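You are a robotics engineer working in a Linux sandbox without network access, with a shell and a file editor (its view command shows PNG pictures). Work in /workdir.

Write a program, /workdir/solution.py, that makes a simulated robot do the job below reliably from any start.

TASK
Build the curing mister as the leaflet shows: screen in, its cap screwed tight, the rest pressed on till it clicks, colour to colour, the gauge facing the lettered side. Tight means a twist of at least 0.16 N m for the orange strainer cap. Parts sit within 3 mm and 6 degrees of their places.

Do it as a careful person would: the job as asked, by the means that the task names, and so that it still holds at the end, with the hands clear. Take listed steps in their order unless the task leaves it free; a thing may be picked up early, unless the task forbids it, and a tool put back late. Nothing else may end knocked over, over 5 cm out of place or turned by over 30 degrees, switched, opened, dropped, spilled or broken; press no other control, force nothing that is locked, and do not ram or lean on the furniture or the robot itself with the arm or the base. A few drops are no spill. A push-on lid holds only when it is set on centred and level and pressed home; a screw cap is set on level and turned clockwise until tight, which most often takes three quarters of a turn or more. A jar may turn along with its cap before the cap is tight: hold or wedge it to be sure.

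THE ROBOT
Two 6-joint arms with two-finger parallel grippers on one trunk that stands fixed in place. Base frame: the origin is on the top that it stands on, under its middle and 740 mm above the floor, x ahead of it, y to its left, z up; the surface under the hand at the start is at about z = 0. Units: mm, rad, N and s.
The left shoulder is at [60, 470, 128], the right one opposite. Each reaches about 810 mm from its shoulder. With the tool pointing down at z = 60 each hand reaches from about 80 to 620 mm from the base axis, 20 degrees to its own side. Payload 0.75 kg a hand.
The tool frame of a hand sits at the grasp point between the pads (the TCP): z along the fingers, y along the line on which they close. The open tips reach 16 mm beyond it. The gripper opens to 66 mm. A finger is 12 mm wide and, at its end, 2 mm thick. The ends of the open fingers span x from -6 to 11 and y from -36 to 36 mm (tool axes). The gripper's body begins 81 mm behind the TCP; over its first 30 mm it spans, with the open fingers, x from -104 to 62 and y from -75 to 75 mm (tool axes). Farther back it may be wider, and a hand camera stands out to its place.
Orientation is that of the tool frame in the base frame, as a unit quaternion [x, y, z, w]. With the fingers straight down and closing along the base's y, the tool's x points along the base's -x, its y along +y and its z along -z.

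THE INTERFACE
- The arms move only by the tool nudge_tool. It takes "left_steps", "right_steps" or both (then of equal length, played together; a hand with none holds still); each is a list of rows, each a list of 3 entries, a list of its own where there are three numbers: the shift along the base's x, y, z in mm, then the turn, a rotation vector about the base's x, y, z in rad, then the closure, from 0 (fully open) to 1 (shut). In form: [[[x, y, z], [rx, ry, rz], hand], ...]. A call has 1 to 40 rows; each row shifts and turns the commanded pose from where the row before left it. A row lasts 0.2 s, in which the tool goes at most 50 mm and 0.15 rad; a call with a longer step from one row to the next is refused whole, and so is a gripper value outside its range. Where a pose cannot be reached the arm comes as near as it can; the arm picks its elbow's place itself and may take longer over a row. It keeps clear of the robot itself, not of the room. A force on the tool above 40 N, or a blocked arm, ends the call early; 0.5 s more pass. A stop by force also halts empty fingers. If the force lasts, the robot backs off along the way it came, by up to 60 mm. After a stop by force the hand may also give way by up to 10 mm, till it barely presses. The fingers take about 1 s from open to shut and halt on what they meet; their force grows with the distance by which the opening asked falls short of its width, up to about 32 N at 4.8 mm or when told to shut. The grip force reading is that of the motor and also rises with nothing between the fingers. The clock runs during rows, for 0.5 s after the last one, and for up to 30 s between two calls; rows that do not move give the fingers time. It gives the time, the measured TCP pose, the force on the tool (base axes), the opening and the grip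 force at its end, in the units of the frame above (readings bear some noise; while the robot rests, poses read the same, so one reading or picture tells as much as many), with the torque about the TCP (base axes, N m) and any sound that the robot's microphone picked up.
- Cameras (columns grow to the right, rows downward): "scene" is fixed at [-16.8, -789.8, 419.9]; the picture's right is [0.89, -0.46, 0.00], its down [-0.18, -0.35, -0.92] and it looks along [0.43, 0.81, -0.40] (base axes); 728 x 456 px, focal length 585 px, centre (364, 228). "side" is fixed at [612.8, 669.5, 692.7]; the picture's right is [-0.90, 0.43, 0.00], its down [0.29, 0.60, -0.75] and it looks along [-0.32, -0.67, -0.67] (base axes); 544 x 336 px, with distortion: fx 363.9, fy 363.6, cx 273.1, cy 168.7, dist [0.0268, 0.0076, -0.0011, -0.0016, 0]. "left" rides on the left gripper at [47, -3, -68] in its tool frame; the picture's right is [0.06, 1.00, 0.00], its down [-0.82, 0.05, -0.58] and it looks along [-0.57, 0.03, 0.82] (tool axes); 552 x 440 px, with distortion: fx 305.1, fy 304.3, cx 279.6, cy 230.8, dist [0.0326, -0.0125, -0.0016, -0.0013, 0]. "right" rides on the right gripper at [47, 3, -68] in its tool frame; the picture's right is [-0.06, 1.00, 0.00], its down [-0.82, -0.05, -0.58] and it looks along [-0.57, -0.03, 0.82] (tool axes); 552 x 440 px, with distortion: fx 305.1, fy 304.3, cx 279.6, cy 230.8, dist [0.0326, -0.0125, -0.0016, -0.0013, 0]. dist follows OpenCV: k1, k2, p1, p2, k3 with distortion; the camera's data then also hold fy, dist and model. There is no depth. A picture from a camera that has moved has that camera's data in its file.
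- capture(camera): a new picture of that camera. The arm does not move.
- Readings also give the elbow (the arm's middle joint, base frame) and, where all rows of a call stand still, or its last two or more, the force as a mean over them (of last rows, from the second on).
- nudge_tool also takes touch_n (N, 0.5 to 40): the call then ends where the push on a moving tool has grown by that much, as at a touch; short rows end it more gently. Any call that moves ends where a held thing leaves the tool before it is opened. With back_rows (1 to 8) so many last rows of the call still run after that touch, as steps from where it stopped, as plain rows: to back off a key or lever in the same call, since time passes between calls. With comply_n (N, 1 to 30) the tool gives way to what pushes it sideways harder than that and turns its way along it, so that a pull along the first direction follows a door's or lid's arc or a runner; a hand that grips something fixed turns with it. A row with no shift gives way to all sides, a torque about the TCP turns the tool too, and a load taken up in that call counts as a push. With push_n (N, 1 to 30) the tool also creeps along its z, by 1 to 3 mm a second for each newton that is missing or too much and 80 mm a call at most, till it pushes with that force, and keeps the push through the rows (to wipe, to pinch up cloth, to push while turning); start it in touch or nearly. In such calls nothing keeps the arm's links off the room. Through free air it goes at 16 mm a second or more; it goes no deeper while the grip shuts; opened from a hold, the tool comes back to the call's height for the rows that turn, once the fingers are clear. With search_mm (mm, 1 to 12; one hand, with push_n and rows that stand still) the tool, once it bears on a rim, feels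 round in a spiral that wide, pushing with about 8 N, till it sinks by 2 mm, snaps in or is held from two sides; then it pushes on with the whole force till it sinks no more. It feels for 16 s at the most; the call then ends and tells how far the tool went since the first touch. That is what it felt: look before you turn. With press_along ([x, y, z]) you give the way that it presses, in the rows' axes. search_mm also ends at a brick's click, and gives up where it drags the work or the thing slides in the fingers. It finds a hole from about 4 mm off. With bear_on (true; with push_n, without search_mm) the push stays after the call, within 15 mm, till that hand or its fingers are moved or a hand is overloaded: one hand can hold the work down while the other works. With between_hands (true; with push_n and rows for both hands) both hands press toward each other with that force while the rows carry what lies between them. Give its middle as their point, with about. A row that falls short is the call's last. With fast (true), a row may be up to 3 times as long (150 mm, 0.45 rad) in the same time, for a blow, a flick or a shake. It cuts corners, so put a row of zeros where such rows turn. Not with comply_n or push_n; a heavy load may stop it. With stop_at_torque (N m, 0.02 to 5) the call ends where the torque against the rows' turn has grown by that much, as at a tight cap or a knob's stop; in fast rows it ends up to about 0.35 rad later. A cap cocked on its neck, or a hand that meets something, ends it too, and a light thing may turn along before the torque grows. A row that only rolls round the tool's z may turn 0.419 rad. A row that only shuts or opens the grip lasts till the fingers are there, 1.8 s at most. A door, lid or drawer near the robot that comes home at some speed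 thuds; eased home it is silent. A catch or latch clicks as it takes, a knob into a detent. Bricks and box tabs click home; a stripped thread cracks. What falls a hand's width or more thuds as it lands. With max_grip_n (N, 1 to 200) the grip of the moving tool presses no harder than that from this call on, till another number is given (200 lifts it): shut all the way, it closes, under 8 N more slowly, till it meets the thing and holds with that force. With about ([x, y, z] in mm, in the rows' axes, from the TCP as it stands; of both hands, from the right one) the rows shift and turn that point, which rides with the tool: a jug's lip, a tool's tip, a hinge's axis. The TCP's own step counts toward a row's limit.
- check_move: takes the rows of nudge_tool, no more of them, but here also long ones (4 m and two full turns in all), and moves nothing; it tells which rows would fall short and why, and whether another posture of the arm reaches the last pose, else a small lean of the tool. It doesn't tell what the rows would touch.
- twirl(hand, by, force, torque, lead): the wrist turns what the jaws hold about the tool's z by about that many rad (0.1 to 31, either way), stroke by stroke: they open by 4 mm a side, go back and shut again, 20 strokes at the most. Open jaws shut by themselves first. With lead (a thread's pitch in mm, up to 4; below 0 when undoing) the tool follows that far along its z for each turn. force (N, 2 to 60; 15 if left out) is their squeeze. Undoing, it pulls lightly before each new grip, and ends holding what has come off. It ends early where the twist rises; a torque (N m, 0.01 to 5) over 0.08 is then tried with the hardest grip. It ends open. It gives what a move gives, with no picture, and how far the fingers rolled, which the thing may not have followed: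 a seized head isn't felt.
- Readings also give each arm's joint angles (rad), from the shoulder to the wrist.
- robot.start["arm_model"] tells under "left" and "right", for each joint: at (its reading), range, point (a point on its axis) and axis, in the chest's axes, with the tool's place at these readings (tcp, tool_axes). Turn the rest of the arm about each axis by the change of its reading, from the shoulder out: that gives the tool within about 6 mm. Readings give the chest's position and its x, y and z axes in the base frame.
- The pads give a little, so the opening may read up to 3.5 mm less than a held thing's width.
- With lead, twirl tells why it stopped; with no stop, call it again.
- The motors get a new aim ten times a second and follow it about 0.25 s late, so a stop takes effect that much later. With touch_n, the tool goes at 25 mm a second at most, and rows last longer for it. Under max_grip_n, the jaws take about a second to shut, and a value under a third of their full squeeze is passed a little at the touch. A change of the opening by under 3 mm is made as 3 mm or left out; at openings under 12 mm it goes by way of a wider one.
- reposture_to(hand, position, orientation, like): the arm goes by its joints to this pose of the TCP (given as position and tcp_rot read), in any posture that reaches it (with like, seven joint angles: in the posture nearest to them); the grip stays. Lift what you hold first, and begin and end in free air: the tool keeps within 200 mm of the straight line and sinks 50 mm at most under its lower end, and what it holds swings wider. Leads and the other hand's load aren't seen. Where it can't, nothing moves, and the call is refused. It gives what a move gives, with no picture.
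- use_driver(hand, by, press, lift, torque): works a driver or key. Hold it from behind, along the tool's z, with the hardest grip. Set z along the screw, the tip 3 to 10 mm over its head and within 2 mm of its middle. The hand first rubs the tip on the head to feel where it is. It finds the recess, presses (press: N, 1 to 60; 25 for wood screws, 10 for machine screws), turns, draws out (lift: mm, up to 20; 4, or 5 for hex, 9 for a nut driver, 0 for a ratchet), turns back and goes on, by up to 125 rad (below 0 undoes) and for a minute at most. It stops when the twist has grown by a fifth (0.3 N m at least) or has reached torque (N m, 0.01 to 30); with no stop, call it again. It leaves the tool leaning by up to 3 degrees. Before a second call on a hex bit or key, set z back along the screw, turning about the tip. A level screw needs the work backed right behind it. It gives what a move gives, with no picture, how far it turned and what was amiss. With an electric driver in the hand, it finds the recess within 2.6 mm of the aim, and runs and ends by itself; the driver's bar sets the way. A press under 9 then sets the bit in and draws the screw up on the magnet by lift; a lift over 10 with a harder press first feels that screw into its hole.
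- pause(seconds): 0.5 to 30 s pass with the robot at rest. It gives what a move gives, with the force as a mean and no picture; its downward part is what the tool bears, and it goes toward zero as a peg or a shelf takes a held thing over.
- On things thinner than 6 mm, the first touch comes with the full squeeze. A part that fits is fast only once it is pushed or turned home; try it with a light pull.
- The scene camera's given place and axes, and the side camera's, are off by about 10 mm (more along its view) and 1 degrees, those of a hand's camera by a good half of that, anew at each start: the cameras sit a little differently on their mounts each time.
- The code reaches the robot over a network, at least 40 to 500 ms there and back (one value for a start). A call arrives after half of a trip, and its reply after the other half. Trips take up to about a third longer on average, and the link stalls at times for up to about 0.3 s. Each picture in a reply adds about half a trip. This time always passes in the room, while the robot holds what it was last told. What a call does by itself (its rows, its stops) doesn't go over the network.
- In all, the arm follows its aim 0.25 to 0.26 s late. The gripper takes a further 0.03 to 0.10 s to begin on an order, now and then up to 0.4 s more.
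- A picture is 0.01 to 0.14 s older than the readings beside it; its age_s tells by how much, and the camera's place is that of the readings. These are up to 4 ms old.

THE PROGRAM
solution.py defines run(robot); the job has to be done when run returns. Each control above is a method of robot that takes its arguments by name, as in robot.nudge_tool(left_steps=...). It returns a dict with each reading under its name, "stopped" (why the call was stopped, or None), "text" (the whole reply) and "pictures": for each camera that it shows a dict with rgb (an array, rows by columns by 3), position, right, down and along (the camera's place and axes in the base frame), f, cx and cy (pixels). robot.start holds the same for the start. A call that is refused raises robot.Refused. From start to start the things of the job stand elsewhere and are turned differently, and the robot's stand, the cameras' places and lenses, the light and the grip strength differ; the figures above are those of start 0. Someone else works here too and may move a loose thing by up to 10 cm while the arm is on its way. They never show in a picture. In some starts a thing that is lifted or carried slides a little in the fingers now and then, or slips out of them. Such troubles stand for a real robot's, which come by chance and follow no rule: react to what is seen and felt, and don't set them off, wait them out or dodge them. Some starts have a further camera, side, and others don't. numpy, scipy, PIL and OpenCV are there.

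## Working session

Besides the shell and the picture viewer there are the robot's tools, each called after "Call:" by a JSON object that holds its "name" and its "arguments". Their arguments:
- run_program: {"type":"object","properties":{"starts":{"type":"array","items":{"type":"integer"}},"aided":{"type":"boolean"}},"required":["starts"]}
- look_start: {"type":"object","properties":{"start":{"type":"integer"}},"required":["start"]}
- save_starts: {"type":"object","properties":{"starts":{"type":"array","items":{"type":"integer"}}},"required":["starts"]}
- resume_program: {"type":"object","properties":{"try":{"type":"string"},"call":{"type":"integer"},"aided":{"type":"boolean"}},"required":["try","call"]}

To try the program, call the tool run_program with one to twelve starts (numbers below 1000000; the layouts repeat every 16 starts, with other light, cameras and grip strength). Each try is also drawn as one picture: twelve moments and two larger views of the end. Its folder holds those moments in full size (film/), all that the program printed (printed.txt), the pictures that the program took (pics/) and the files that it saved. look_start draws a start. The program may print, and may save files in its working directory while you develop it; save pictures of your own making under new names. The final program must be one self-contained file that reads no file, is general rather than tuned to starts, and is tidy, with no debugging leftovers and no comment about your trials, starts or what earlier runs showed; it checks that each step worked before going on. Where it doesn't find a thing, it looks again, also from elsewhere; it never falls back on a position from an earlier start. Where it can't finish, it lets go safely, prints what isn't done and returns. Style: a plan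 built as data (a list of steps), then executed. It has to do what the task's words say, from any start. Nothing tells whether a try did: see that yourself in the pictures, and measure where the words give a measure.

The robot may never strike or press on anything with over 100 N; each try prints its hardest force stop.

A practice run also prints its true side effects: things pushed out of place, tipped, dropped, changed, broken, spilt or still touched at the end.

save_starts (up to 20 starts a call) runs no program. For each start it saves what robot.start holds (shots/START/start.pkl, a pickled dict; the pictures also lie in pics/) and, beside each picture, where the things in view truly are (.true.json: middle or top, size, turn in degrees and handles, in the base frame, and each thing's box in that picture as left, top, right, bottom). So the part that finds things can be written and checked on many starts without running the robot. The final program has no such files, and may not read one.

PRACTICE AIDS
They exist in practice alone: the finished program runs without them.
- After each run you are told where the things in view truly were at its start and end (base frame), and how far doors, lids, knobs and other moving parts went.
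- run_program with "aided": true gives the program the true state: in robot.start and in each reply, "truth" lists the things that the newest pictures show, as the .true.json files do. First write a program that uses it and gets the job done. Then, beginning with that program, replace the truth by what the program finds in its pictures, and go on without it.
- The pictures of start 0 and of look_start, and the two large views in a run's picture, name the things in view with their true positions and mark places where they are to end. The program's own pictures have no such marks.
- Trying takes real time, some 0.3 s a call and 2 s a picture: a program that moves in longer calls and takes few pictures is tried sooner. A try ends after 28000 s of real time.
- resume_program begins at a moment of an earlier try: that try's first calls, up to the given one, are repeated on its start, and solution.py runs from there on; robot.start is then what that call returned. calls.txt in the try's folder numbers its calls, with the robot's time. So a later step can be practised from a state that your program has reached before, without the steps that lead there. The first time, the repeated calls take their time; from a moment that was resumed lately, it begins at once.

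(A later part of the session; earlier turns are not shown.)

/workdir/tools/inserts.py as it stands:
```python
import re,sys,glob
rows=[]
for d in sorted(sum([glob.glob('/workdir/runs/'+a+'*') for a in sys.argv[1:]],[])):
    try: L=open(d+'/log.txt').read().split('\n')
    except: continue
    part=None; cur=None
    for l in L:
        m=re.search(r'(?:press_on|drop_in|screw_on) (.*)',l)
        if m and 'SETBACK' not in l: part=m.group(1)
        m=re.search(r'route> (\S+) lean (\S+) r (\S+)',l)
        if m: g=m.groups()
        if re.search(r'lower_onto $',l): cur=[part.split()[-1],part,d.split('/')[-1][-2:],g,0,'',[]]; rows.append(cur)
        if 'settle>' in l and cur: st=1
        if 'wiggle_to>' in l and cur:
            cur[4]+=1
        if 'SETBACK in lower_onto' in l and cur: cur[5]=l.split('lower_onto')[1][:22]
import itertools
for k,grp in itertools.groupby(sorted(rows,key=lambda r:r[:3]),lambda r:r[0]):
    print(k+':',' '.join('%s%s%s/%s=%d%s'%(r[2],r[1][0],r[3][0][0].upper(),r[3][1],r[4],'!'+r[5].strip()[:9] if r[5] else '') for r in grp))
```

Call:
{"name": "run_program", "arguments": {"starts": [40,41,42,43,44,45,46,47], "aided": true}}

```text
start 40: the program ran to its end; ended at 1622 s after 787 calls; force stops 0; side effects: none; picture: runs/019_start40/film.png
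truly, at the start (base frame, mm): mister block middle [335.0, 80.0, 36.0], turned -58.0 degrees; strainer screen middle [356.0, 438.0, 33.0], turned -2.0 degrees; red riser middle [480.0, -202.0, 22.0], turned -101.0 degrees; red nozzle middle [515.0, -187.0, 21.0], turned -171.0 degrees; red tap knob middle [269.0, -361.0, 26.0], turned 120.0 degrees; yellow riser middle [413.0, -315.0, 64.0], turned -90.0 degrees; yellow nozzle middle [370.0, -282.0, 22.0], turned 162.0 degrees; yellow tap knob middle [166.0, -111.0, 14.0], turned -166.0 degrees; green riser middle [413.0, -245.0, 76.0], turned -90.0 degrees; green nozzle middle [405.0, -198.0, 21.0], turned -150.0 degrees; green tap knob middle [248.0, -294.0, 26.0], turned 127.0 degrees; pressure gauge middle [397.0, 311.0, 22.0], turned -97.0 degrees; blue hose tail middle [524.0, 301.0, 18.0], turned -32.0 degrees; black drain cap middle [237.0, 316.0, 22.0], turned -6.0 degrees; orange strainer cap middle [216.0, 372.0, 33.0], turned -148.0 degrees; mister ware board middle [353.0, 50.0, 12.0], turned -90.0 degrees
truly, at the end (base frame, mm): mister block middle [330.0, 83.0, 36.0], turned -59.0 degrees; strainer screen middle [291.0, 195.0, 58.0], turned 73.0 degrees; red riser middle [363.0, 86.0, 79.0], turned -147.0 degrees; red nozzle middle [363.0, 86.0, 122.0], turned -41.0 degrees; red tap knob middle [311.0, 54.0, 54.0], turned -116.0 degrees; yellow riser middle [390.0, 40.0, 92.0], turned 83.0 degrees; yellow nozzle middle [390.0, 40.0, 147.0], turned -151.0 degrees; yellow tap knob middle [338.0, 9.0, 54.0], turned -162.0 degrees; green riser middle [418.0, -5.0, 104.0], turned -95.0 degrees; green nozzle middle [405.0, -198.0, 21.0], turned -150.0 degrees; green tap knob middle [365.0, -36.0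, 54.0], turned -60.0 degrees; pressure gauge middle [332.0, 137.0, 71.0], turned -62.0 degrees; blue hose tail middle [277.0, 110.0, 63.0], turned -109.0 degrees; black drain cap middle [238.0, 166.0, 50.0], turned -25.0 degrees; orange strainer cap middle [291.0, 194.0, 66.0], turned 45.0 degrees; yellow cloth middle [119.0, 672.0, 21.0], its own corners [[70.0, 698.0, 1.0], [133.0, 585.0, 3.0], [111.0, 724.0, 53.0], [172.0, 772.0, 1.0]], 18% lying open
not done: green nozzle: no grip leads to the seat

start 41: the program ran to its end; ended at 3003 s after 1596 calls; force stops 32, the hardest at 60 N; side effects: none; picture: runs/019_start41/film.png
truly, at the start (base frame, mm): mister block middle [401.0, 55.0, 36.0], turned 79.0 degrees; strainer screen middle [268.0, 204.0, 33.0], turned -103.0 degrees; red riser middle [397.0, -355.0, 20.0], turned -36.0 degrees; red nozzle middle [472.0, -360.0, 22.0], turned 18.0 degrees; red tap knob middle [163.0, -250.0, 14.0], turned -101.0 degrees; yellow riser middle [413.0, -315.0, 64.0], turned -90.0 degrees; yellow nozzle middle [428.0, -413.0, 9.0], turned 41.0 degrees; yellow tap knob middle [166.0, -178.0, 14.0], turned 103.0 degrees; green riser middle [413.0, -245.0, 76.0], turned -90.0 degrees; green nozzle middle [338.0, -197.0, 22.0], turned 147.0 degrees; green tap knob middle [291.0, -250.0, 26.0], turned -36.0 degrees; pressure gauge middle [483.0, 292.0, 22.0], turned 161.0 degrees; blue hose tail middle [414.0, 397.0, 22.0], turned 3.0 degrees; black drain cap middle [289.0, 312.0, 22.0], turned 8.0 degrees; orange strainer cap middle [142.0, 283.0, 21.0], turned -96.0 degrees; mister ware board middle [353.0, 50.0, 12.0], turned -90.0 degrees
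truly, at the end (base frame, mm): mister block middle [395.0, 33.0, 36.0], turned 76.0 degrees; strainer screen middle [345.0, -72.0, 58.0], turned -46.0 degrees; red riser middle [370.0, 55.0, 79.0], turned -180.0 degrees; red nozzle middle [371.0, 55.0, 129.0], turned -113.0 degrees; red tap knob middle [429.0, 40.0, 54.0], turned 158.0 degrees; yellow riser middle [383.0, 107.0, 92.0], turned 117.0 degrees; yellow nozzle middle [383.0, 107.0, 147.0], turned 12.0 degrees; yellow tap knob middle [231.0, 159.0, 26.0], turned 7.0 degrees; green riser middle [396.0, 158.0, 104.0], turned 160.0 degrees; green nozzle middle [396.0, 158.0, 172.0], turned 118.0 degrees; green tap knob middle [223.0, -48.0, 26.0], turned 48.0 degrees; pressure gauge middle [133.0, 163.0, 17.0], turned -86.0 degrees; blue hose tail middle [440.0, 394.0, 22.0], turned -31.0 degrees; black drain cap middle [312.0, 314.0, 22.0], turned 6.0 degrees; orange strainer cap middle [344.0, -72.0, 66.0], turned 13.0 degrees; teal t-shirt middle [126.0, -716.0, 46.0], its own corners (two of the hem, then the upper outer ends) [[225.0, -759.0, 2.0], [193.0, -740.0, 2.0], [223.0, -676.0, 31.0], [222.0, -690.0, 4.0]], the middle of its top edge [68.0, -695.0, 79.0], 12% lying open
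not done: red nozzle: it is not to be found
not done: gauge: the block is not to be seen
not done: green knob: it is not where it was
not done: yellow knob: the block is not to be seen
not done: hose tail: the block is not to be seen
not done: drain cap: the arm was stopped on its way

start 42: the program ran to its end; ended at 1371 s after 747 calls; force stops 0; side effects: none; picture: runs/019_start42/film.png
truly, at the start (base frame, mm): mister block middle [432.0, 14.0, 36.0], turned -83.0 degrees; strainer screen middle [252.0, 222.0, 33.0], turned 162.0 degrees; red riser middle [397.0, -380.0, 17.0], turned -153.0 degrees; red nozzle middle [480.0, -261.0, 21.0], turned -88.0 degrees; red tap knob middle [240.0, -265.0, 26.0], turned -35.0 degrees; yellow riser middle [413.0, -315.0, 64.0], turned -90.0 degrees; yellow nozzle middle [354.0, -363.0, 21.0], turned -55.0 degrees; yellow tap knob middle [165.0, -120.0, 14.0], turned 87.0 degrees; green riser middle [413.0, -245.0, 76.0], turned -90.0 degrees; green nozzle middle [477.0, -319.0, 21.0], turned -155.0 degrees; green tap knob middle [159.0, -230.0, 14.0], turned -117.0 degrees; pressure gauge middle [374.0, 345.0, 22.0], turned -5.0 degrees; blue hose tail middle [497.0, 296.0, 22.0], turned -37.0 degrees; black drain cap middle [190.0, 300.0, 22.0], turned 65.0 degrees; orange strainer cap middle [269.0, 291.0, 33.0], turned 30.0 degrees; mister ware board middle [353.0, 50.0, 12.0], turned -90.0 degrees
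truly, at the end (base frame, mm): mister block middle [415.0, 11.0, 36.0], turned -85.0 degrees; strainer screen middle [429.0, 128.0, 58.0], turned 57.0 degrees; red riser middle [446.0, -1.0, 79.0], turned -179.0 degrees; red nozzle middle [446.0, -1.0, 122.0], turned -161.0 degrees; red tap knob middle [385.0, -6.0, 54.0], turned 163.0 degrees; yellow riser middle [451.0, -54.0, 92.0], turned 110.0 degrees; yellow nozzle middle [451.0, -54.0, 148.0], turned 138.0 degrees; yellow tap knob middle [390.0, -59.0, 54.0], turned -93.0 degrees; green riser middle [455.0, -107.0, 104.0], turned -17.0 degrees; green nozzle middle [455.0, -107.0, 172.0], turned -109.0 degrees; green tap knob middle [394.0, -112.0, 54.0], turned 91.0 degrees; pressure gauge middle [441.0, 59.0, 70.0], turned -85.0 degrees; blue hose tail middle [379.0, 58.0, 63.0], turned 128.0 degrees; black drain cap middle [369.0, 126.0, 50.0], turned -87.0 degrees; orange strainer cap middle [429.0, 128.0, 66.0], turned 164.0 degrees; teal t-shirt middle [127.0, -716.0, 46.0], its own corners (two of the hem, then the upper outer ends) [[225.0, -759.0, 2.0], [193.0, -740.0, 2.0], [224.0, -676.0, 31.0], [223.0, -690.0, 4.0]], the middle of its top edge [68.0, -695.0, 79.0], 12% lying open

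start 43: the program ran to its end; ended at 2153 s after 1045 calls; force stops 0; side effects: none; picture: runs/019_start43/film.png
truly, at the start (base frame, mm): mister block middle [324.0, 3.0, 36.0], turned 178.0 degrees; strainer screen middle [158.0, 197.0, 11.0], turned 90.0 degrees; red riser middle [499.0, -365.0, 20.0], turned -59.0 degrees; red nozzle middle [396.0, -402.0, 9.0], turned -120.0 degrees; red tap knob middle [323.0, -455.0, 14.0], turned -156.0 degrees; yellow riser middle [413.0, -315.0, 64.0], turned -90.0 degrees; yellow nozzle middle [476.0, -319.0, 21.0], turned -109.0 degrees; yellow tap knob middle [219.0, -192.0, 26.0], turned 176.0 degrees; green riser middle [413.0, -245.0, 76.0], turned -90.0 degrees; green nozzle middle [432.0, -181.0, 22.0], turned 173.0 degrees; green tap knob middle [163.0, -264.0, 14.0], turned -152.0 degrees; pressure gauge middle [509.0, 381.0, 22.0], turned -121.0 degrees; blue hose tail middle [465.0, 317.0, 22.0], turned 175.0 degrees; black drain cap middle [169.0, 345.0, 9.0], turned 78.0 degrees; orange strainer cap middle [285.0, 328.0, 33.0], turned -64.0 degrees; mister ware board middle [353.0, 50.0, 12.0], turned -90.0 degrees
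truly, at the end (base frame, mm): mister block middle [323.0, 3.0, 36.0], turned 179.0 degrees; strainer screen middle [440.0, -29.0, 72.0], turned -123.0 degrees; red riser middle [307.0, -26.0, 79.0], turned -12.0 degrees; red nozzle middle [307.0, -26.0, 122.0], turned 158.0 degrees; red tap knob middle [308.0, 35.0, 54.0], turned 141.0 degrees; yellow riser middle [254.0, -25.0, 92.0], turned 54.0 degrees; yellow nozzle middle [254.0, -25.0, 147.0], turned -33.0 degrees; yellow tap knob middle [255.0, 36.0, 54.0], turned 96.0 degrees; green riser middle [201.0, -24.0, 104.0], turned -66.0 degrees; green nozzle middle [201.0, -25.0, 173.0], turned -116.0 degrees; green tap knob middle [202.0, 37.0, 54.0], turned -23.0 degrees; pressure gauge middle [367.0, -28.0, 70.0], turned 179.0 degrees; blue hose tail middle [373.0, 33.0, 63.0], turned 53.0 degrees; black drain cap middle [441.0, 37.0, 50.0], turned -58.0 degrees; orange strainer cap middle [285.0, 328.0, 33.0], turned -64.0 degrees; yellow cloth middle [119.0, 672.0, 21.0], its own corners [[70.0, 698.0, 1.0], [133.0, 585.0, 3.0], [111.0, 724.0, 53.0], [172.0, 772.0, 1.0]], 18% lying open
not done: screen: it is not to be found
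not done: strainer cap: the screen has to come first

start 44: the program ran to its end; ended at 1454 s after 777 calls; force stops 6, the hardest at 46 N; side effects: none; picture: runs/019_start44/film.png
truly, at the start (base frame, mm): mister block middle [437.0, 69.0, 36.0], turned -97.0 degrees; strainer screen middle [344.0, 308.0, 33.0], turned 99.0 degrees; red riser middle [499.0, -251.0, 21.0], turned -88.0 degrees; red nozzle middle [363.0, -200.0, 21.0], turned 43.0 degrees; red tap knob middle [322.0, -251.0, 26.0], turned -86.0 degrees; yellow riser middle [413.0, -315.0, 64.0], turned -90.0 degrees; yellow nozzle middle [466.0, -368.0, 22.0], turned 134.0 degrees; yellow tap knob middle [162.0, -220.0, 14.0], turned 15.0 degrees; green riser middle [413.0, -245.0, 76.0], turned -90.0 degrees; green nozzle middle [481.0, -288.0, 21.0], turned 112.0 degrees; green tap knob middle [134.0, -326.0, 14.0], turned -5.0 degrees; pressure gauge middle [503.0, 282.0, 22.0], turned -65.0 degrees; blue hose tail middle [483.0, 386.0, 22.0], turned 119.0 degrees; black drain cap middle [297.0, 281.0, 22.0], turned 0.0 degrees; orange strainer cap middle [223.0, 274.0, 33.0], turned -89.0 degrees; mister ware board middle [353.0, 50.0, 12.0], turned -90.0 degrees
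truly, at the end (base frame, mm): mister block middle [429.0, 63.0, 36.0], turned -98.0 degrees; strainer screen middle [470.0, 174.0, 58.0], turned 77.0 degrees; red riser middle [457.0, 44.0, 79.0], turned -163.0 degrees; red nozzle middle [456.0, 44.0, 122.0], turned 178.0 degrees; red tap knob middle [396.0, 53.0, 54.0], turned 48.0 degrees; yellow riser middle [449.0, -8.0, 92.0], turned 22.0 degrees; yellow nozzle middle [449.0, -8.0, 147.0], turned -47.0 degrees; yellow tap knob middle [389.0, 1.0, 54.0], turned -149.0 degrees; green riser middle [441.0, -61.0, 104.0], turned 61.0 degrees; green nozzle middle [441.0, -61.0, 172.0], turned -53.0 degrees; green tap knob middle [134.0, -326.0, 14.0], turned -5.0 degrees; pressure gauge middle [465.0, 104.0, 70.0], turned -99.0 degrees; blue hose tail middle [405.0, 117.0, 63.0], turned -167.0 degrees; black drain cap middle [410.0, 185.0, 50.0], turned 133.0 degrees; orange strainer cap middle [469.0, 174.0, 66.0], turned 140.0 degrees; yellow cloth middle [119.0, 672.0, 21.0], its own corners [[70.0, 698.0, 1.0], [133.0, 585.0, 3.0], [111.0, 724.0, 53.0], [172.0, 772.0, 1.0]], 18% lying open
not done: green knob: no clear way

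start 45: the program ran to its end; ended at 1536 s after 784 calls; force stops 0; side effects: none; picture: runs/019_start45/film.png
truly, at the start (base frame, mm): mister block middle [360.0, 7.0, 36.0], turned -23.0 degrees; strainer screen middle [356.0, 431.0, 33.0], turned 161.0 degrees; red riser middle [531.0, -247.0, 16.0], turned 83.0 degrees; red nozzle middle [326.0, -336.0, 21.0], turned -48.0 degrees; red tap knob middle [164.0, -260.0, 14.0], turned 25.0 degrees; yellow riser middle [413.0, -315.0, 64.0], turned -90.0 degrees; yellow nozzle middle [497.0, -355.0, 21.0], turned -103.0 degrees; yellow tap knob middle [229.0, -167.0, 26.0], turned 44.0 degrees; green riser middle [413.0, -245.0, 76.0], turned -90.0 degrees; green nozzle middle [335.0, -298.0, 21.0], turned -121.0 degrees; green tap knob middle [257.0, -318.0, 26.0], turned 69.0 degrees; pressure gauge middle [434.0, 341.0, 22.0], turned -179.0 degrees; blue hose tail middle [496.0, 339.0, 22.0], turned -133.0 degrees; black drain cap middle [284.0, 359.0, 22.0], turned 127.0 degrees; orange strainer cap middle [208.0, 315.0, 33.0], turned -119.0 degrees; mister ware board middle [353.0, 50.0, 12.0], turned -90.0 degrees
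truly, at the end (base frame, mm): mister block middle [351.0, -2.0, 36.0], turned -27.0 degrees; strainer screen middle [260.0, 72.0, 58.0], turned -45.0 degrees; red riser middle [378.0, 18.0, 79.0], turned 49.0 degrees; red nozzle middle [378.0, 18.0, 122.0], turned -168.0 degrees; red tap knob middle [350.0, -37.0, 54.0], turned -152.0 degrees; yellow riser middle [425.0, -6.0, 92.0], turned 157.0 degrees; yellow nozzle middle [425.0, -6.0, 147.0], turned 178.0 degrees; yellow tap knob middle [398.0, -61.0, 54.0], turned 48.0 degrees; green riser middle [473.0, -30.0, 104.0], turned 132.0 degrees; green nozzle middle [472.0, -30.0, 173.0], turned -131.0 degrees; green tap knob middle [445.0, -85.0, 54.0], turned -129.0 degrees; pressure gauge middle [325.0, 45.0, 70.0], turned -26.0 degrees; blue hose tail middle [292.0, -7.0, 63.0], turned -28.0 degrees; black drain cap middle [230.0, 19.0, 50.0], turned 171.0 degrees; orange strainer cap middle [259.0, 71.0, 66.0], turned -2.0 degrees; yellow cloth middle [119.0, 672.0, 21.0], its own corners [[70.0, 698.0, 1.0], [133.0, 585.0, 3.0], [111.0, 724.0, 53.0], [172.0, 772.0, 1.0]], 18% lying open

start 46: the program ran to its end; ended at 1366 s after 767 calls; force stops 1, the hardest at 40 N; side effects: none; picture: runs/019_start46/film.png
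truly, at the start (base frame, mm): mister block middle [350.0, 85.0, 36.0], turned 98.0 degrees; strainer screen middle [194.0, 252.0, 33.0], turned -115.0 degrees; red riser middle [368.0, -330.0, 22.0], turned -87.0 degrees; red nozzle middle [428.0, -352.0, 22.0], turned 173.0 degrees; red tap knob middle [311.0, -260.0, 26.0], turned 37.0 degrees; yellow riser middle [413.0, -315.0, 64.0], turned -90.0 degrees; yellow nozzle middle [487.0, -320.0, 22.0], turned -174.0 degrees; yellow tap knob middle [226.0, -142.0, 26.0], turned -112.0 degrees; green riser middle [413.0, -245.0, 76.0], turned -90.0 degrees; green nozzle middle [480.0, -201.0, 22.0], turned 173.0 degrees; green tap knob middle [273.0, -333.0, 26.0], turned 126.0 degrees; pressure gauge middle [452.0, 371.0, 22.0], turned -135.0 degrees; blue hose tail middle [385.0, 360.0, 22.0], turned -86.0 degrees; black drain cap middle [224.0, 378.0, 22.0], turned 172.0 degrees; orange strainer cap middle [263.0, 328.0, 33.0], turned -15.0 degrees; mister ware board middle [353.0, 50.0, 12.0], turned -90.0 degrees
truly, at the end (base frame, mm): mister block middle [333.0, 67.0, 36.0], turned 97.0 degrees; strainer screen middle [325.0, -49.0, 58.0], turned 106.0 degrees; red riser middle [302.0, 78.0, 79.0], turned -116.0 degrees; red nozzle middle [301.0, 78.0, 123.0], turned -104.0 degrees; red tap knob middle [362.0, 86.0, 54.0], turned -43.0 degrees; yellow riser middle [295.0, 131.0, 92.0], turned 95.0 degrees; yellow nozzle middle [295.0, 131.0, 147.0], turned -95.0 degrees; yellow tap knob middle [355.0, 139.0, 54.0], turned 117.0 degrees; green riser middle [288.0, 184.0, 104.0], turned -13.0 degrees; green nozzle middle [288.0, 184.0, 172.0], turned -112.0 degrees; green tap knob middle [348.0, 191.0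, 54.0], turned 138.0 degrees; pressure gauge middle [309.0, 19.0, 70.0], turned 97.0 degrees; blue hose tail middle [370.0, 22.0, 63.0], turned 46.0 degrees; black drain cap middle [384.0, -45.0, 50.0], turned -118.0 degrees; orange strainer cap middle [324.0, -50.0, 66.0], turned 98.0 degrees; yellow cloth middle [119.0, 672.0, 21.0], its own corners [[70.0, 698.0, 1.0], [133.0, 585.0, 3.0], [111.0, 724.0, 53.0], [172.0, 772.0, 1.0]], 18% lying open

start 47: the program ran to its end; ended at 1566 s after 809 calls; force stops 2, the hardest at 40 N; side effects: none; picture: runs/019_start47/film.png
truly, at the start (base frame, mm): mister block middle [324.0, -35.0, 36.0], turned 178.0 degrees; strainer screen middle [196.0, 203.0, 33.0], turned -164.0 degrees; red riser middle [466.0, -345.0, 20.0], turned -164.0 degrees; red nozzle middle [489.0, -270.0, 21.0], turned 144.0 degrees; red tap knob middle [223.0, -307.0, 26.0], turned -99.0 degrees; yellow riser middle [410.0, -304.0, 64.0], turned -90.0 degrees; yellow nozzle middle [349.0, -282.0, 21.0], turned -135.0 degrees; yellow tap knob middle [122.0, -202.0, 14.0], turned -168.0 degrees; green riser middle [410.0, -234.0, 76.0], turned -90.0 degrees; green nozzle middle [347.0, -341.0, 21.0], turned -160.0 degrees; green tap knob middle [271.0, -417.0, 14.0], turned -133.0 degrees; pressure gauge middle [514.0, 402.0, 22.0], turned -59.0 degrees; blue hose tail middle [418.0, 318.0, 22.0], turned -112.0 degrees; black drain cap middle [212.0, 332.0, 22.0], turned 148.0 degrees; orange strainer cap middle [261.0, 452.0, 33.0], turned 146.0 degrees; mister ware board middle [352.0, 61.0, 12.0], turned -90.0 degrees
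truly, at the end (base frame, mm): mister block middle [320.0, -34.0, 36.0], turned 176.0 degrees; strainer screen middle [432.0, -66.0, 58.0], turned 76.0 degrees; red riser middle [303.0, -62.0, 79.0], turned -14.0 degrees; red nozzle middle [303.0, -62.0, 122.0], turned -36.0 degrees; red tap knob middle [307.0, -2.0, 54.0], turned 56.0 degrees; yellow riser middle [250.0, -59.0, 92.0], turned -56.0 degrees; yellow nozzle middle [250.0, -59.0, 147.0], turned -91.0 degrees; yellow tap knob middle [254.0, 2.0, 54.0], turned 18.0 degrees; green riser middle [197.0, -55.0, 104.0], turned 153.0 degrees; green nozzle middle [197.0, -55.0, 172.0], turned -104.0 degrees; green tap knob middle [201.0, 6.0, 54.0], turned 90.0 degrees; pressure gauge middle [363.0, -67.0, 70.0], turned 177.0 degrees; blue hose tail middle [372.0, -6.0, 63.0], turned 58.0 degrees; black drain cap middle [440.0, -6.0, 50.0], turned 24.0 degrees; orange strainer cap middle [433.0, -66.0, 66.0], turned -6.0 degrees; teal t-shirt middle [127.0, -716.0, 46.0], its own corners (two of the hem, then the upper outer ends) [[225.0, -759.0, 2.0], [193.0, -740.0, 2.0], [224.0, -676.0, 31.0], [223.0, -690.0, 4.0]], the middle of its top edge [68.0, -695.0, 79.0], 12% lying open
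```

```bash
cd /workdir; grep -n "SETBACK\|VALUEERROR\|REFUSED\|!! stopped s\|make_room\|press_on_ledge\|loosen_all" runs/019*/log.txt | grep -v start41 | sed 's/runs.019_start//; s/log.txt://' | cut -c1-150; echo; grep -n "SETBACK\|VALUEERROR\|REFUSED\|!! stopped s\|make_room\|press_on_ledge\|loosen_all" runs/019_start41/log.txt | cut -c1-130 | head -40
```

```text
40/214: 407   833   40   make_room green nozzle
40/229: 432   883   42   make_room green nozzle
40/244: 459   935   45   make_room green nozzle
40/245: 459   935   45    SETBACK in make_room no grip leads to the seat
40/307: 526  1072   49   make_room green nozzle
40/308: 526  1072   49    SETBACK in make_room no grip leads to the seat
40/312: 528  1075   49   make_room green nozzle
40/313: 528  1075   49    SETBACK in make_room no grip leads to the seat
40/317: 530  1077   50   make_room green nozzle
40/318: 530  1077   50    SETBACK in make_room no grip leads to the seat
40/322: 532  1080   50   make_room green nozzle
40/323: 532  1080   50    SETBACK in make_room no grip leads to the seat
42/238: 432   798   44    SETBACK in lower_onto it does not sit in the fingers as it should
43/41:  90   194   21   SETBACK in drop_in it is not seen in the well
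43/69: 168   360   68   SETBACK in drop_in it is not to be found
43/101: 255   578  120   SETBACK in drop_in it is not to be found
43/134: 342   786  165   SETBACK in drop_in it is not to be found
43/162: 420   959  201   SETBACK in drop_in it is not to be found
43/405: 743  1584  230    SETBACK in lower_onto it has shifted in the fingers
43/602:1006  2079  266    SETBACK in press_home it does not sit in the fingers as it should
44/322: 544  1012   67    SETBACK in pick the fingers did not close on it
44/385: 636  1175   74    SETBACK in pick the fingers did not close on it
44/398: 684  1258   90     SETBACK in find_block no clear way
44/403: 689  1274   94     !! stopped stopped in row 3 (right hand): the force on the tool passed its limit at 40 N (the readings are from after the s
44/404: 693  1281   94     SETBACK in find_block the arm was stopped on its way
44/409: 697  1286  100     SETBACK in find_block no clear way
44/413: 702  1305  101    !! stopped stopped in row 11 (right hand): the force on the tool passed its limit at 40 N (the readings are from after the s
44/414: 704  1309  101    !! stopped stopped in row 3 (right hand): the force on the tool passed its limit at 46 N (the readings are from after the st
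44/415: 704  1309  101    SETBACK in inspect the arm was stopped on its way
44/417: 706  1311  101   !! stopped stopped in row 2 (right hand): the force on the tool passed its limit at 46 N (the readings are from after the sto
44/418: 708  1313  101   !! stopped stopped in row 2 (right hand): the force on the tool passed its limit at 43 N (the readings are from after the sto
44/421: 708  1313  107    SETBACK in inspect no clear way
44/423: 710  1321  107   !! stopped stopped in row 3 (right hand): the force on the tool passed its limit at 40 N (the readings are from after the sto
45/183: 385   741   32    SETBACK in lower_onto it does not sit in the fingers as it should
45/332: 570  1106   48    press_on_ledge red nozzle
46/246: 456   813   37    !! stopped stopped in row 2 (right hand): the force on the tool passed its limit at 40 N (the readings are from after the st
46/250: 459   815   38    press_on_ledge yellow nozzle
47/58: 122   243   20     !! stopped stopped in row 2 (left hand): the force on the tool passed its limit at 40 N (the readings are from after the sto
47/60: 124   245   20     !! stopped stopped in row 4 (left hand): the force on the tool passed its limit at 40 N (the readings are from after the sto
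47/345: 555  1071   48    SETBACK in lower_onto it does not go in

27:  70   154   24    SETBACK in lower_onto the grip does not suit the place
70: 135   291   31    SETBACK in pick the grip is blocked
124: 275   586   42    SETBACK in grip_cap it is not seen on the well
256: 461   955   59    SETBACK in lower_onto the block is not where it was
289: 509  1068   65    !! stopped stopped in row 2 (right hand): the force on the tool passed its limit at 41 N (the readings are 
291: 512  1070   65    SETBACK in press_home it slipped out of the fingers
332: 545  1144   67    !! stopped stopped in row 3 (right hand): the held thing left the tool; the commanded pose is now the measu
333: 547  1145   67    SETBACK in press_home it slipped out of the fingers
366: 573  1197   69    press_on_ledge green nozzle
411: 625  1286   73    SETBACK in inspect no place to look from
439: 703  1433   96   SETBACK in press_on it is not to be found
462: 773  1587  120   SETBACK in press_on it is not to be found
498: 868  1835  149   SETBACK in press_on it is not to be found
550: 941  1998  154    SETBACK in press_home it slipped out of the fingers
603: 999  2132  169    !! stopped stopped in row 19 (left hand): the force on the tool passed its limit at 54 N (the readings are 
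605:1000  2133  169    !! stopped stopped in row 5 (left hand): the force on the tool passed its limit at 44 N (the readings are f
607:1000  2133  169    SETBACK in inspect the arm was stopped on its way
609:1001  2135  169   !! stopped stopped in row 6 (left hand): the force on the tool passed its limit at 40 N (the readings are fr
610:1002  2137  169   !! stopped stopped in row 4 (left hand): the force on the tool passed its limit at 40 N (the readings are fr
628:1021  2157  175     !! stopped stopped in row 6 (left hand): the force on the tool passed its limit at 40 N (the readings are 
631:1022  2165  175     SETBACK in find_block the arm was stopped on its way
638:1032  2182  176     !! stopped stopped in row 8 (left hand): the force on the tool passed its limit at 40 N (the readings are 
640:1033  2184  176     !! stopped stopped in row 6 (left hand): the force on the tool passed its limit at 60 N (the readings are 
642:1033  2184  176     SETBACK in find_block the arm was stopped on its way
644:1034  2187  176   !! stopped stopped in row 12 (left hand): the force on the tool passed its limit at 40 N (the readings are f
655:1059  2214  177     SETBACK in find_block the block is not to be seen
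659:1063  2222  177    !! stopped stopped in row 9 (left hand): the force on the tool passed its limit at 43 N (the readings are f
661:1064  2223  177    !! stopped stopped in row 4 (left hand): the force on the tool passed its limit at 57 N (the readings are f
663:1064  2223  177    SETBACK in inspect the arm was stopped on its way
665:1065  2224  177   !! stopped stopped in row 2 (left hand): the force on the tool passed its limit at 40 N (the readings are fr
666:1066  2225  177   !! stopped stopped in row 3 (left hand): the force on the tool passed its limit at 40 N (the readings are fr
687:1090  2271  180    SETBACK in lower_onto the block is not where it was
692:1096  2282  181     loosen_all 
695:1100  2286  183     loosen_all 
731:1132  2353  186    SETBACK in lower_onto the block is not where it was
785:1184  2451  191    SETBACK in pick it is not where it was
790:1188  2462  191    !! stopped stopped in row 14 (left hand): the arm was blocked; the commanded pose is now the measured one h
792:1189  2463  191    !! stopped stopped in row 4 (left hand): the arm was blocked (forearm on something outside); the commanded 
794:1189  2463  191    SETBACK in pick the arm was stopped on its way
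796:1190  2464  191   !! stopped stopped in row 3 (left hand): the arm was blocked (forearm on something outside); the commanded p
```

```bash
cd /workdir && python3 tools/inserts.py 019 | fold -w 230
```

```text
cap: 40dL/12=1 42dL/12=1 43dL/-34=1 43dL/44=1 44dL/0=1 45dL/0=1 46dL/24=1 47dL/24=1 40sL/24=1 41sL/-24=2 42sL/0=1 44sL/0=2 45sL/24=1 46sL/12=1 47sL/34=4
gauge: 40gL/64=1 41gL/-34=12 42gL/12=1 43gR/12=0!it has sh 43gR/44=1 44gL/12=1 45gL/-54=1 46gL/44=1 47gR/0=16!it does n 47gR/0=6
knob: 40gR/12=2 42gR/12=1 43gR/12=1 45gR/24=1 46gL/12=1 47gL/-44=1 40rR/24=1 41rR/34=0!the block 41rR/34=1 42rR/12=1 43rL/44=1 44rR/24=1 45rR/12=2 46rR/34=1 47rR/34=1 40yR/12=1 41yR/44=0!the block 42yR/12=1 43yL/34=1 44yR/24=1 45y
R/12=1 46yL/24=3 47yL/-44=1
nozzle: 41gR/54=0!the block 41gL/44=1 42gR/-34=3 43gR/-34=1 44gR/-64=1 45gR/-34=2 46gR/54=1 47gR/-44=1 40rL/0=1 41rR/-44=2 42rR/-44=5 43rR/-44=1 44rR/54=1 45rR/-34=5 46rR/-34=7 47rR/-64=1 40yR/-34=5 41yR/-44=2 41yL/-12=1 42yR/54=0
!it does n 42yR/24=1 43yR/-54=1 44yR/64=1 45yR/64=1 46yR/44=5 47yR/-34=1
riser: 40gL/44=1 41gR/54=2 42gR/34=1 43gR/44=5 44gR/34=1 45gR/34=1 46gR/54=1 47gR/34=1 40rR/64=1 41rL/0=1 42rR/-44=4 43rR/34=5 44rR/64=1 45rR/-34=4!it does n 45rR/-34=1 46rR/-34=2 47rR/-34=1 40yL/34=1 41yR/-44=2 42yR/34=1 43yR/34=
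5 44yR/44=1 45yR/34=1 46yR/34=1 47yR/34=6
screen: 40sL/0=1 41sL/24=0!the grip  41sR/0=1 42sL/0=1 43sL/44=1 44sL/0=1 45sL/0=1 46sL/12=1 47sL/34=1
tail: 40hL/-44=5 42hL/-34=1 43hL/64=1 44hL/44=1 45hL/0=1 46hL/-44=1 47hL/64=1
```

```bash
cd /workdir && sed -n '20,30p;64,72p;112,130p' runs/019_start41/log.txt | cut -c1-190; echo ...; sed -n '250,412p' runs/019_start41/log.txt | grep -v "settle>\|take_in> .* True" | cut -c1-180
```

```text
  60   137   23   route> left lean 24 r 11 cost 3.3 spot None
  60   137   23   pick screen
  63   144   23    judge #27 0.85 moved [-1.7 -0.3 -0.1  0.4  1.2 -0. ] err [-5.9  0.2 -0.7] tilt 1/0
  65   147   24    settle> True [ 0.2 -1.  -0.3]
  67   150   24    settle> True [-0.6 -0.1 -1.3]
  70   154   24    find_in_hand> #28 sup 0.83 n 142 change [-1.8  0.1 -0.4 -0.1 -0.8  0. ] y -0.1 w 20.8 err [-6.   0.3  0.4] tilt 2/0
  70   154   24   lower_onto 
  70   154   24    SETBACK in lower_onto the grip does not suit the place
  70   154   24  recover 
  72   157   24   put_aside 
  72   157   24    set_down [ 149.88 -127.82    0.  ]
 124   262   27    settle> True [ 0.4 -1.   0.9]
 127   268   27    let_go F [-2.1, 5.7, 20.8] T [0.27, 0.38, -0.21] w 40.9
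 132   274   27    judge #40 0.80 moved [ 2.   1.7  3.1 -0.1 -2.8  0.1] err [-2.2  0.4  1.8] tilt 93/90
 132   274   27   route> left lean -24 r 21 cost 1.6 spot None
 132   274   27   pick strainer cap
 135   291   31    judge #41 0.82 moved [-1.9  7.8  2.  -0.1 -5.1  7.2] err [-3.8  5.6  1.9] tilt 98/90
 135   291   31    SETBACK in pick the grip is blocked
 135   291   31  recover 
 137   293   31  screw_on strainer cap
 231   504   41    settle> True [ 0.6 -0.6  0.7]
 232   506   41   grip_cap> h 2.9 w 40.3 TRUE off [1. 1. 3.] tilt 0 yaw 132 blk [394.0, 51.0] 77.0
 244   529   41   turn_cap> [12. 14.  8.  9. 10.  6.  5.  6. 10. 12. 15. 13.  0.] w 40.3
 244   529   41   let_go F [14.6, 18.9, -1.7] T [0.0, 0.06, 0.04] w 40.3
 251   542   41     take_in> #52 True sup 0.86 n 120 chi 7 moved [ 0.1 -0.3  0.8 -0.1]
 251   542   41    fit_on_seat> #52 [-0.6  0.2  1.8  0.1  0.  -0. ]
 255   548   41    settle> True [ 0.3 -0.2  0.9]
 256   550   41   grip_cap> h 1.8 w 40.9 TRUE off [0. 2. 2.] tilt 0 yaw -48 blk [394.0, 50.0] 77.0
 268   572   41   turn_cap> [ 6. 11.  7.  8.  5.  5. 11.  7. 12. 15. 11. 20.  0.] w 40.3
 268   572   41   let_go F [10.0, 13.1, -0.2] T [0.24, -0.13, 0.14] w 40.3
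 275   586   42     take_in> #53 False sup 0.23 n 120 chi 7 moved [-1.1 -1.9  5.5  0.1]
 275   586   42    fit_on_seat> #53 None
 275   586   42    SETBACK in grip_cap it is not seen on the well
 275   586   42  recover 
 277   588   42   find_block 
 280   592   42    take_in> #54 True sup 0.89 n 817 chi 7 moved [ 0.5 -0.3  0.8  0.1]
 282   598   43    take_in> #55 True sup 0.95 n 848 chi 6 moved [-0.3 -1.4 -0.6 -0. ]
 282   598   43  screw_on strainer cap
 282   598   43   stroke> right 185 deg lean 0
...
 459   949   58    find_in_hand> #87 sup 0.91 n 106 change [ 1.4 -0.  -0.   0.   0.  -0. ] y 0.0 w 17.8 err [-4.   1.5 -0.2] tilt 90/90
 459   949   58   lower_onto 
 461   955   59    find_in_hand> #88 sup 0.91 n 109 change [ 0.1  0.1 -0.4  0.  -0.  -0. ] y 0.1 w 17.8 err [-4.3  1.6  0.8] tilt 1/1
 461   955   59    take_in> #88 False sup 0.91 n 23 chi 3 moved [ 0.6  2.4 -1.5 -0.2]
 461   955   59    SETBACK in lower_onto the block is not where it was
 461   955   59  recover 
 463   958   59   find_block 
 469   977   61   put_aside 
 469   977   61    set_down [ 242.86 -193.75   12.  ]
 474   993   61     let_go F [-1.9, 3.9, 13.9] T [-0.11, 0.12, -0.14] w 17.8
 479   999   61     judge #91 0.98 moved [-1.2 -1.3 -0.1  0.1 -0.1  0. ] err [-4.7 -0.8 -0.1] tilt 0/0
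 479   999   61  press_on yellow nozzle
 479   999   61   inspect yellow nozzle
 484  1012   63    locate> #93 yellow nozzle 0.88 err [-4.8  0.6  1.6] tilt 90/90
 484  1012   64   route> right lean -44 r 10 cost 4.5 spot None
 484  1012   64   pick yellow nozzle
 487  1023   64    judge #94 0.97 moved [ 0.6 -1.7 -0.1 -0.2 -0.2 -0.5] err [-4.1 -1.   1.4] tilt 91/90
 492  1031   64    find_in_hand> #95 sup 0.92 n 118 change [ 0.8  0.1  0.9 -0.3  1.3 -0.3] y 0.1 w 17.8 err [-4.6 -0.1  1.3] tilt 89/89
 492  1031   64   lower_onto 
 495  1041   64    find_in_hand> #96 sup 0.90 n 117 change [ 0.3 -0.  -0.3  0.1  0.3  0.1] y 0.1 w 17.8 err [-4.7  0.9 -0.5] tilt 1/1
 497  1044   65    find_in_hand> #97 sup 0.92 n 118 change [-0.1 -0.   0.1  0.  -0.   0. ] y 0.0 w 17.8 err [-5.   0.4 -0.1] tilt 0/0
 502  1055   65    wiggle_to> over [-1.   0.1 10.7] entry 10.0 F [-0.4, 1.2, 11.5] T [-0.26, 0.0, -0.14] w 17.8
 503  1061   65    wiggle_to> over [-1.5 -0.   4.8] entry 10.0 F [-1.4, 0.2, 11.0] T [-0.27, -0.08, -0.14] w 17.8
 503  1061   65   press_home lean 42 q2 1.13
 504  1062   65    push over [-1.4 -0.3  4.7] tilt [ 0.2  0.  -0.2] F [6.0, 15.4, 17.7] T [-0.31, 0.12, -0.09] w 17.8
 505  1063   65    push over [-1.7 -0.2  4.5] tilt [ 0.1 -0.  -0.3] F [7.2, 14.9, 19.0] T [0.36, -0.06, 0.05] w 17.8
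 506  1064   65    push over [-2.8  0.2  3.9] tilt [-0.   0.4 -0.4] F [8.2, 15.6, 22.9] T [0.54, -0.15, 0.11] w 17.8
 507  1065   65    push over [-4.7  1.2  2.3] tilt [-0.5  0.7 -0.5] F [4.8, 9.3, 21.4] T [0.72, -0.44, 0.21] w 17.8
 508  1066   65    push over [-7.2  2.5 -2.4] tilt [-1.4  1.6 -0.7] F [5.4, 13.4, 26.5] T [0.8, -0.45, 0.21] w 16.5
 509  1068   65    !! stopped stopped in row 2 (right hand): the force on the tool passed its limit at 41 N (the readings are from after the stop); the commanded pose is now the me
 509  1068   65    push over [-11.5   6.   -6.8] tilt [-2.6  2.3 -1.2] F [0.2, 4.2, 4.1] T [-0.51, 0.14, -0.16] w 0.0
 512  1070   65    SETBACK in press_home it slipped out of the fingers
 512  1070   65  recover 
 514  1072   65  press_on red nozzle
 514  1072   65   inspect red nozzle
 515  1078   65    push over [ 135.5 -428.1  -67.9] tilt [-34.6  25.  -73.7] F [18.4, 10.9, -3.6] T [0.32, -0.23, 0.14] w 0.0
 518  1084   66    push over [ 120.  -496.1  -86.8] tilt [  13.2   75.5 -131.3] F [21.0, 1.1, -1.1] T [-0.1, 0.34, 0.17] w 65.7
 519  1084   66    locate> #100 red nozzle 0.92 err [-5.2  1.   2.4] tilt 90/90
 519  1084   66   route> right lean -44 r 10 cost 4.0 spot None
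 519  1084   66   pick red nozzle
 521  1094   66    push over [  94.7 -432.5  -98.8] tilt [-84.1  23.1  50. ] F [2.6, -0.6, 5.3] T [0.11, 0.12, -0.07] w 32.7
 522  1094   66    judge #101 0.90 moved [ 0.4 -2.2 -0.5 -0.8 -0.2  0.2] err [-4.9 -1.2  1.6] tilt 90/90
 523  1096   66    push over [ 104.8 -443.5 -110.7] tilt [-88.4  19.5  46.7] F [1.7, 2.4, 5.7] T [-0.21, 0.22, -0.25] w 32.7
 524  1098   66    push over [ 108.3 -455.1 -121.4] tilt [-88.   19.8  46.6] F [3.0, 2.6, 4.5] T [-0.19, 0.18, -0.31] w 32.7
 525  1099   66     push over [ 108.9 -456.8 -122.7] tilt [-88.4  19.9  46.5] F [2.9, 2.5, 4.3] T [0.1, 0.1, -0.04] w 32.7
 527  1102   66    push over [-392.5 -208.7  -54.4] tilt [-88.3  20.1  46.8] F [-0.5, -0.6, -8.4] T [0.24, -0.26, 0.28] w 17.8
 528  1102   67    find_in_hand> #102 sup 0.87 n 121 change [ 0.8 -0.1  0.5  0.1  0.3  0.1] y -0.1 w 17.8 err [-4.3 -0.7  1.2] tilt 90/90
 528  1102   67   lower_onto 
 530  1119   67    push over [ 1.3  3.4 31.3] tilt [ 2.  -2.4 -0.4] F [2.8, 4.6, -6.0] T [-0.31, 0.25, -0.23] w 17.8
 531  1119   67    find_in_hand> #103 sup 0.94 n 120 change [ 0.2  0.  -0.  -0.1  0.4 -0.1] y -0.1 w 17.8 err [-4.6  0.4 -0.5] tilt 1/1
 532  1121   67    push over [-1.5 -0.7 14.7] tilt [ 1.2 -1.9 -0.4] F [0.2, 1.6, 7.3] T [-0.37, 0.16, -0.18] w 17.8
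 533  1121   67    find_in_hand> #104 sup 0.92 n 117 change [-0.   0.  -0.  -0.  -0.1 -0. ] y -0.0 w 17.8 err [-4.6  0.6 -0.9] tilt 0/0
 534  1122   67     push over [-0.9  0.3 12.6] tilt [ 1.4 -1.5 -0.5] F [-2.8, -1.6, 4.3] T [-0.41, 0.01, -0.12] w 17.8
 535  1124   67     push over [-1.4 -2.1 12.8] tilt [ 1.3 -2.  -0.5] F [0.5, -0.6, 5.4] T [-0.32, 0.18, -0.17] w 17.8
 536  1125   67     push over [ 0.1 -0.2 12.3] tilt [ 1.6 -1.8 -0.2] F [-0.9, 0.7, 5.4] T [-0.36, 0.08, -0.17] w 17.8
 537  1130   67     push over [-0.5 -0.8  8.2] tilt [ 1.4 -1.7 -0.3] F [0.6, 3.6, 9.3] T [-0.21, -0.17, -0.1] w 17.8
 537  1130   67    wiggle_to> over [-0.5 -0.8  8.2] entry 10.0 F [0.6, 3.6, 9.3] T [-0.21, -0.17, -0.1] w 17.8
 538  1136   67     !! stopped None heard thud
 538  1136   67     push over [-2.3 -0.   5.2] tilt [ 1.  -1.1 -0.2] F [1.9, 2.5, 8.3] T [-0.21, 0.03, -0.12] w 17.8
 538  1136   67    wiggle_to> over [-2.3 -0.   5.2] entry 10.0 F [1.9, 2.5, 8.3] T [-0.21, 0.03, -0.12] w 17.8
 538  1136   67   press_home lean 43 q2 1.52
 539  1137   67    push over [-2.3  0.   5.1] tilt [ 0.  -0.1 -0. ] F [2.1, 2.9, 11.5] T [0.49, -0.09, 0.15] w 17.8
 540  1138   67    push over [-2.5 -0.1  5. ] tilt [ 0.1 -0.  -0.4] F [7.1, 15.9, 18.3] T [-0.05, 0.07, -0.13] w 17.8
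 541  1140   67    push over [-2.6  0.3  4.5] tilt [-0.   0.  -0.4] F [6.3, 16.5, 22.0] T [0.46, -0.18, 0.06] w 17.5
 542  1141   67    push over [-4.4  1.3  2.9] tilt [-0.3  0.6 -0.5] F [6.5, 15.5, 22.6] T [0.73, -0.33, 0.27] w 17.5
 543  1142   67    push over [-8.   3.  -2.6] tilt [-1.4  1.5 -0.8] F [6.6, 14.6, 23.5] T [0.88, -0.26, 0.27] w 16.5
 544  1143   67    push over [-11.1   5.   -7.6] tilt [-2.4  1.9 -1.2] F [3.0, 11.1, 29.5] T [0.97, -0.4, 0.25] w 12.9
 545  1144   67    !! stopped stopped in row 3 (right hand): the held thing left the tool; the commanded pose is now the measured one heard None
 547  1145   67    SETBACK in press_home it slipped out of the fingers
 547  1145   67  recover 
 549  1148   67  press_on green nozzle
 549  1148   68   route> left lean 44 r 10 cost 4.2 spot None
 549  1148   68   pick green nozzle
 551  1159   68    push over [ -76.3 -482.7  169.9] tilt [-46.2 -19.8 125.8] F [10.1, 2.8, 4.0] T [-0.03, -0.36, 0.03] w 0.0
 553  1167   68    push over [-118.2 -205.5  -71.4] tilt [-88.3  20.2  46.8] F [1.9, -6.0, 6.6] T [0.47, 0.17, 0.05] w 32.7
 554  1167   68    judge #106 0.97 moved [ 3.1  2.  -2.9  0.1  0.   0. ] err [-1.6  1.2 -3. ] tilt 0/0
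 555  1169   68    push over [-108.  -219.6  -86.7] tilt [-88.5  20.   46.8] F [-6.6, 25.4, 1.0] T [-0.27, -0.14, -0.03] w 32.7
 556  1170   68    push over [-103.5 -231.7  -98.6] tilt [-88.4  20.1  46.7] F [-6.9, 27.4, 2.3] T [-0.48, -0.08, -0.05] w 32.7
 558  1174   68    push over [-370.1   52.4 -111.6] tilt [-88.5  19.8  46.3] F [-0.9, 2.3, -9.6] T [-0.44, -0.03, -0.05] w 17.8
 559  1174   68    find_in_hand> #107 sup 0.75 n 100 change [-1.2  0.1 -1.7 -0.2  0.6  0.2] y 0.1 w 17.8 err [-1.8  1.8 -2.3] tilt 1/0
 559  1174   68   lower_onto 
 560  1179   68    push over [ 0.8 -2.3 42.4] tilt [-95.8  -4.6  70.1] F [9.9, -12.5, 2.4] T [-0.1, -0.24, -0.04] w 17.5
 561  1179   68    find_in_hand> #108 sup 0.88 n 99 change [ 2.9 -0.2  1.   0.6 -4.4 -0.5] y -0.1 w 17.5 err [-5.3  0.9  0. ] tilt 4/7
 562  1181   68    push over [-0.3 -0.9 17.6] tilt [-91.1  -5.4  71.7] F [-8.6, 12.8, -6.0] T [-0.33, -0.24, -0.07] w 17.5
 563  1181   68    find_in_hand> #109 sup 0.86 n 99 change [ 0.  -0.1 -0.2  0.1 -0.5 -0.1] y -0.2 w 17.5 err [-5.5  1.  -0.1] tilt 0/2
 564  1183   69     push over [-0.   0.2 15. ] tilt [-90.6  -5.4  71.9] F [-6.7, 9.3, -4.3] T [-0.36, -0.17, -0.08] w 17.5
 565  1188   69     push over [0.7 1.7 5.3] tilt [-90.2  -5.4  72.5] F [0.1, -1.5, 9.0] T [-0.12, -0.09, 0.04] w 17.5
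 565  1188   69    wiggle_to> over [0.7 1.7 5.3] entry 10.0 F [0.1, -1.5, 9.0] T [-0.12, -0.09, 0.04] w 17.5
 565  1188   69   press_home lean 39 q2 1.98
 566  1190   69    push over [0.1 1.3 4.6] tilt [-0.3 -0.3 -0.1] F [5.7, -4.9, 19.5] T [0.36, 0.47, 0.12] w 17.5
 567  1191   69    push over [0.6 2.1 3.8] tilt [-0.4  0.1  0.4] F [4.9, -3.1, 15.4] T [-0.6, -0.33, -0.09] w 17.5
 568  1192   69    push over [1.3 3.5 2.7] tilt [-0.2  0.7  0.6] F [2.3, -1.9, 16.6] T [-0.78, -0.36, 0.0] w 17.5
 569  1193   69    push over [1.9 5.7 1.2] tilt [0.  1.4 0.6] F [4.4, -3.4, 21.1] T [-0.77, -0.33, 0.0] w 17.5
 570  1195   69    push over [ 2.5  7.2 -0.2] tilt [0.6 1.6 0.7] F [8.3, -7.0, 29.8] T [-0.47, 0.0, 0.11] w 17.5
 573  1197   69    find_in_hand> #110 sup 0.82 n 93 change [ -6.8   0.2   0.3  -0.6 -11.3   0.4] y -0.1 w 17.5 err [-4.7  0.2 -0.3] tilt 9/12
 573  1197   69    press_on_ledge green nozzle
 577  1203   69     push over [-3.4  1.6 14.5] tilt [0.7 1.6 0.2] F [0.0, -0.2, -11.2] T [-0.33, -0.31, -0.06] w 33.3
 579  1206   69     push over [-2.2  1.4 17.9] tilt [-0.3  0.8  1.3] F [0.2, -2.4, 19.4] T [0.34, 0.34, 0.08] w 5.9
 580  1207   69     !! stopped None heard snap
 580  1207   69     push over [-4.4  3.3 14. ] tilt [0.5 1.5 1.2] F [-0.3, 0.5, 17.2] T [-0.6, -0.26, -0.05] w 5.9
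 580  1207   69   press_home> True
 580  1207   69   let_go F [-0.3, 0.5, 17.2] T [-0.6, -0.26, -0.05] w 5.9
 585  1213   69    fit_on_seat> #111 [-0.  -0.3  0.1  0.1  2.2  0. ]
 585  1213   69   sits_right> True err [-6.5  0.5 -0.1] tilt 0/2 TRUE off [0. 1. 0.] tilt 2 yaw 42 blk [383.0, 33.0] 78.0
 585  1213   69  press_on> DONE green nozzle
 585  1213   69  press_on yellow nozzle
 585  1213   69   search_near yellow nozzle
 590  1223   69    locate> #113 
 590  1223   70    locate> #113 yellow nozzle 0.83 err [-4.3  0.4 -0.3] tilt 0/0
 590  1223   70   inspect yellow nozzle
 594  1231   70    locate> #115 yellow nozzle 0.90 err [-4.5 -0.5  0.8] tilt 0/0
 594  1231   70   route> left lean -12 r 10 cost 2.8 spot None
 594  1231   70   pick yellow nozzle
 597  1239   71    judge #116 0.93 moved [ 0.1  1.   0.3  0.2 -0.4  0. ] err [-4.5  0.5  1. ] tilt 1/0
 605  1249   71    find_in_hand> #117 sup 0.87 n 126 change [ 0.3  0.2 -0.1 -0.4  0.5 -0.1] y 0.1 w 17.8 err [-4.8  0.1  1.1] tilt 1/0
 605  1249   71   lower_onto 
 607  1255   71    find_in_hand> #118 sup 0.87 n 125 change [-0.3  0.1  0.6 -0.1 -0.  -0. ] y 0.2 w 17.8 err [-5.4 -0.6 -0.4] tilt 0/0
 609  1257   71    find_in_hand> #119 sup 0.85 n 124 change [-0.1  0.1  0.1 -0.2 -0.2 -0. ] y 0.2 w 17.8 err [-5.1  0.3 -0. ] tilt 0/0
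 611  1265   72    wiggle_to> over [0.7 0.6 5.3] entry 10.0 F [-0.7, 0.5, 6.7] T [-0.24, -0.29, 0.06] w 17.8
 611  1265   72   press_home lean 12 q2 1.46
 612  1266   72    push over [0.4 0.6 1.9] tilt [-0.1 -0.1 -0. ] F [4.8, -5.3, 14.6] T [0.33, 0.27, -0.05] w 17.8
 613  1267   72    !! stopped None heard snap
 613  1267   72    push over [ 0.8  0.8 -0.2] tilt [ 0.1  0.1 -0.1] F [8.1, -9.3, 18.7] T [0.19, 0.41, -0.02] w 17.8
 613  1267   72   press_home> True
 613  1267   72   let_go F [8.1, -9.3, 18.7] T [0.19, 0.41, -0.02] w 17.8
 618  1273   72    fit_on_seat> #120 [-0.2 -0.3  1.   0.7 -0.4  0. ]
 618  1273   72   sits_right> True err [-5.4 -0.4 -0.1] tilt 0/0 TRUE off [0. 1. 0.] tilt 0 yaw -63 blk [383.0, 33.0] 78.0
 618  1273   72  press_on> DONE yellow nozzle
 618  1273   72  press_on red nozzle
 618  1273   72   search_near red nozzle
 623  1282   73    locate> #122 red nozzle 0.54 err [  79.6   20.4 -102.4] tilt 0/1
 623  1282   73   inspect red nozzle
 625  1286   73    SETBACK in inspect no place to look from
 625  1286   73  recover 
```

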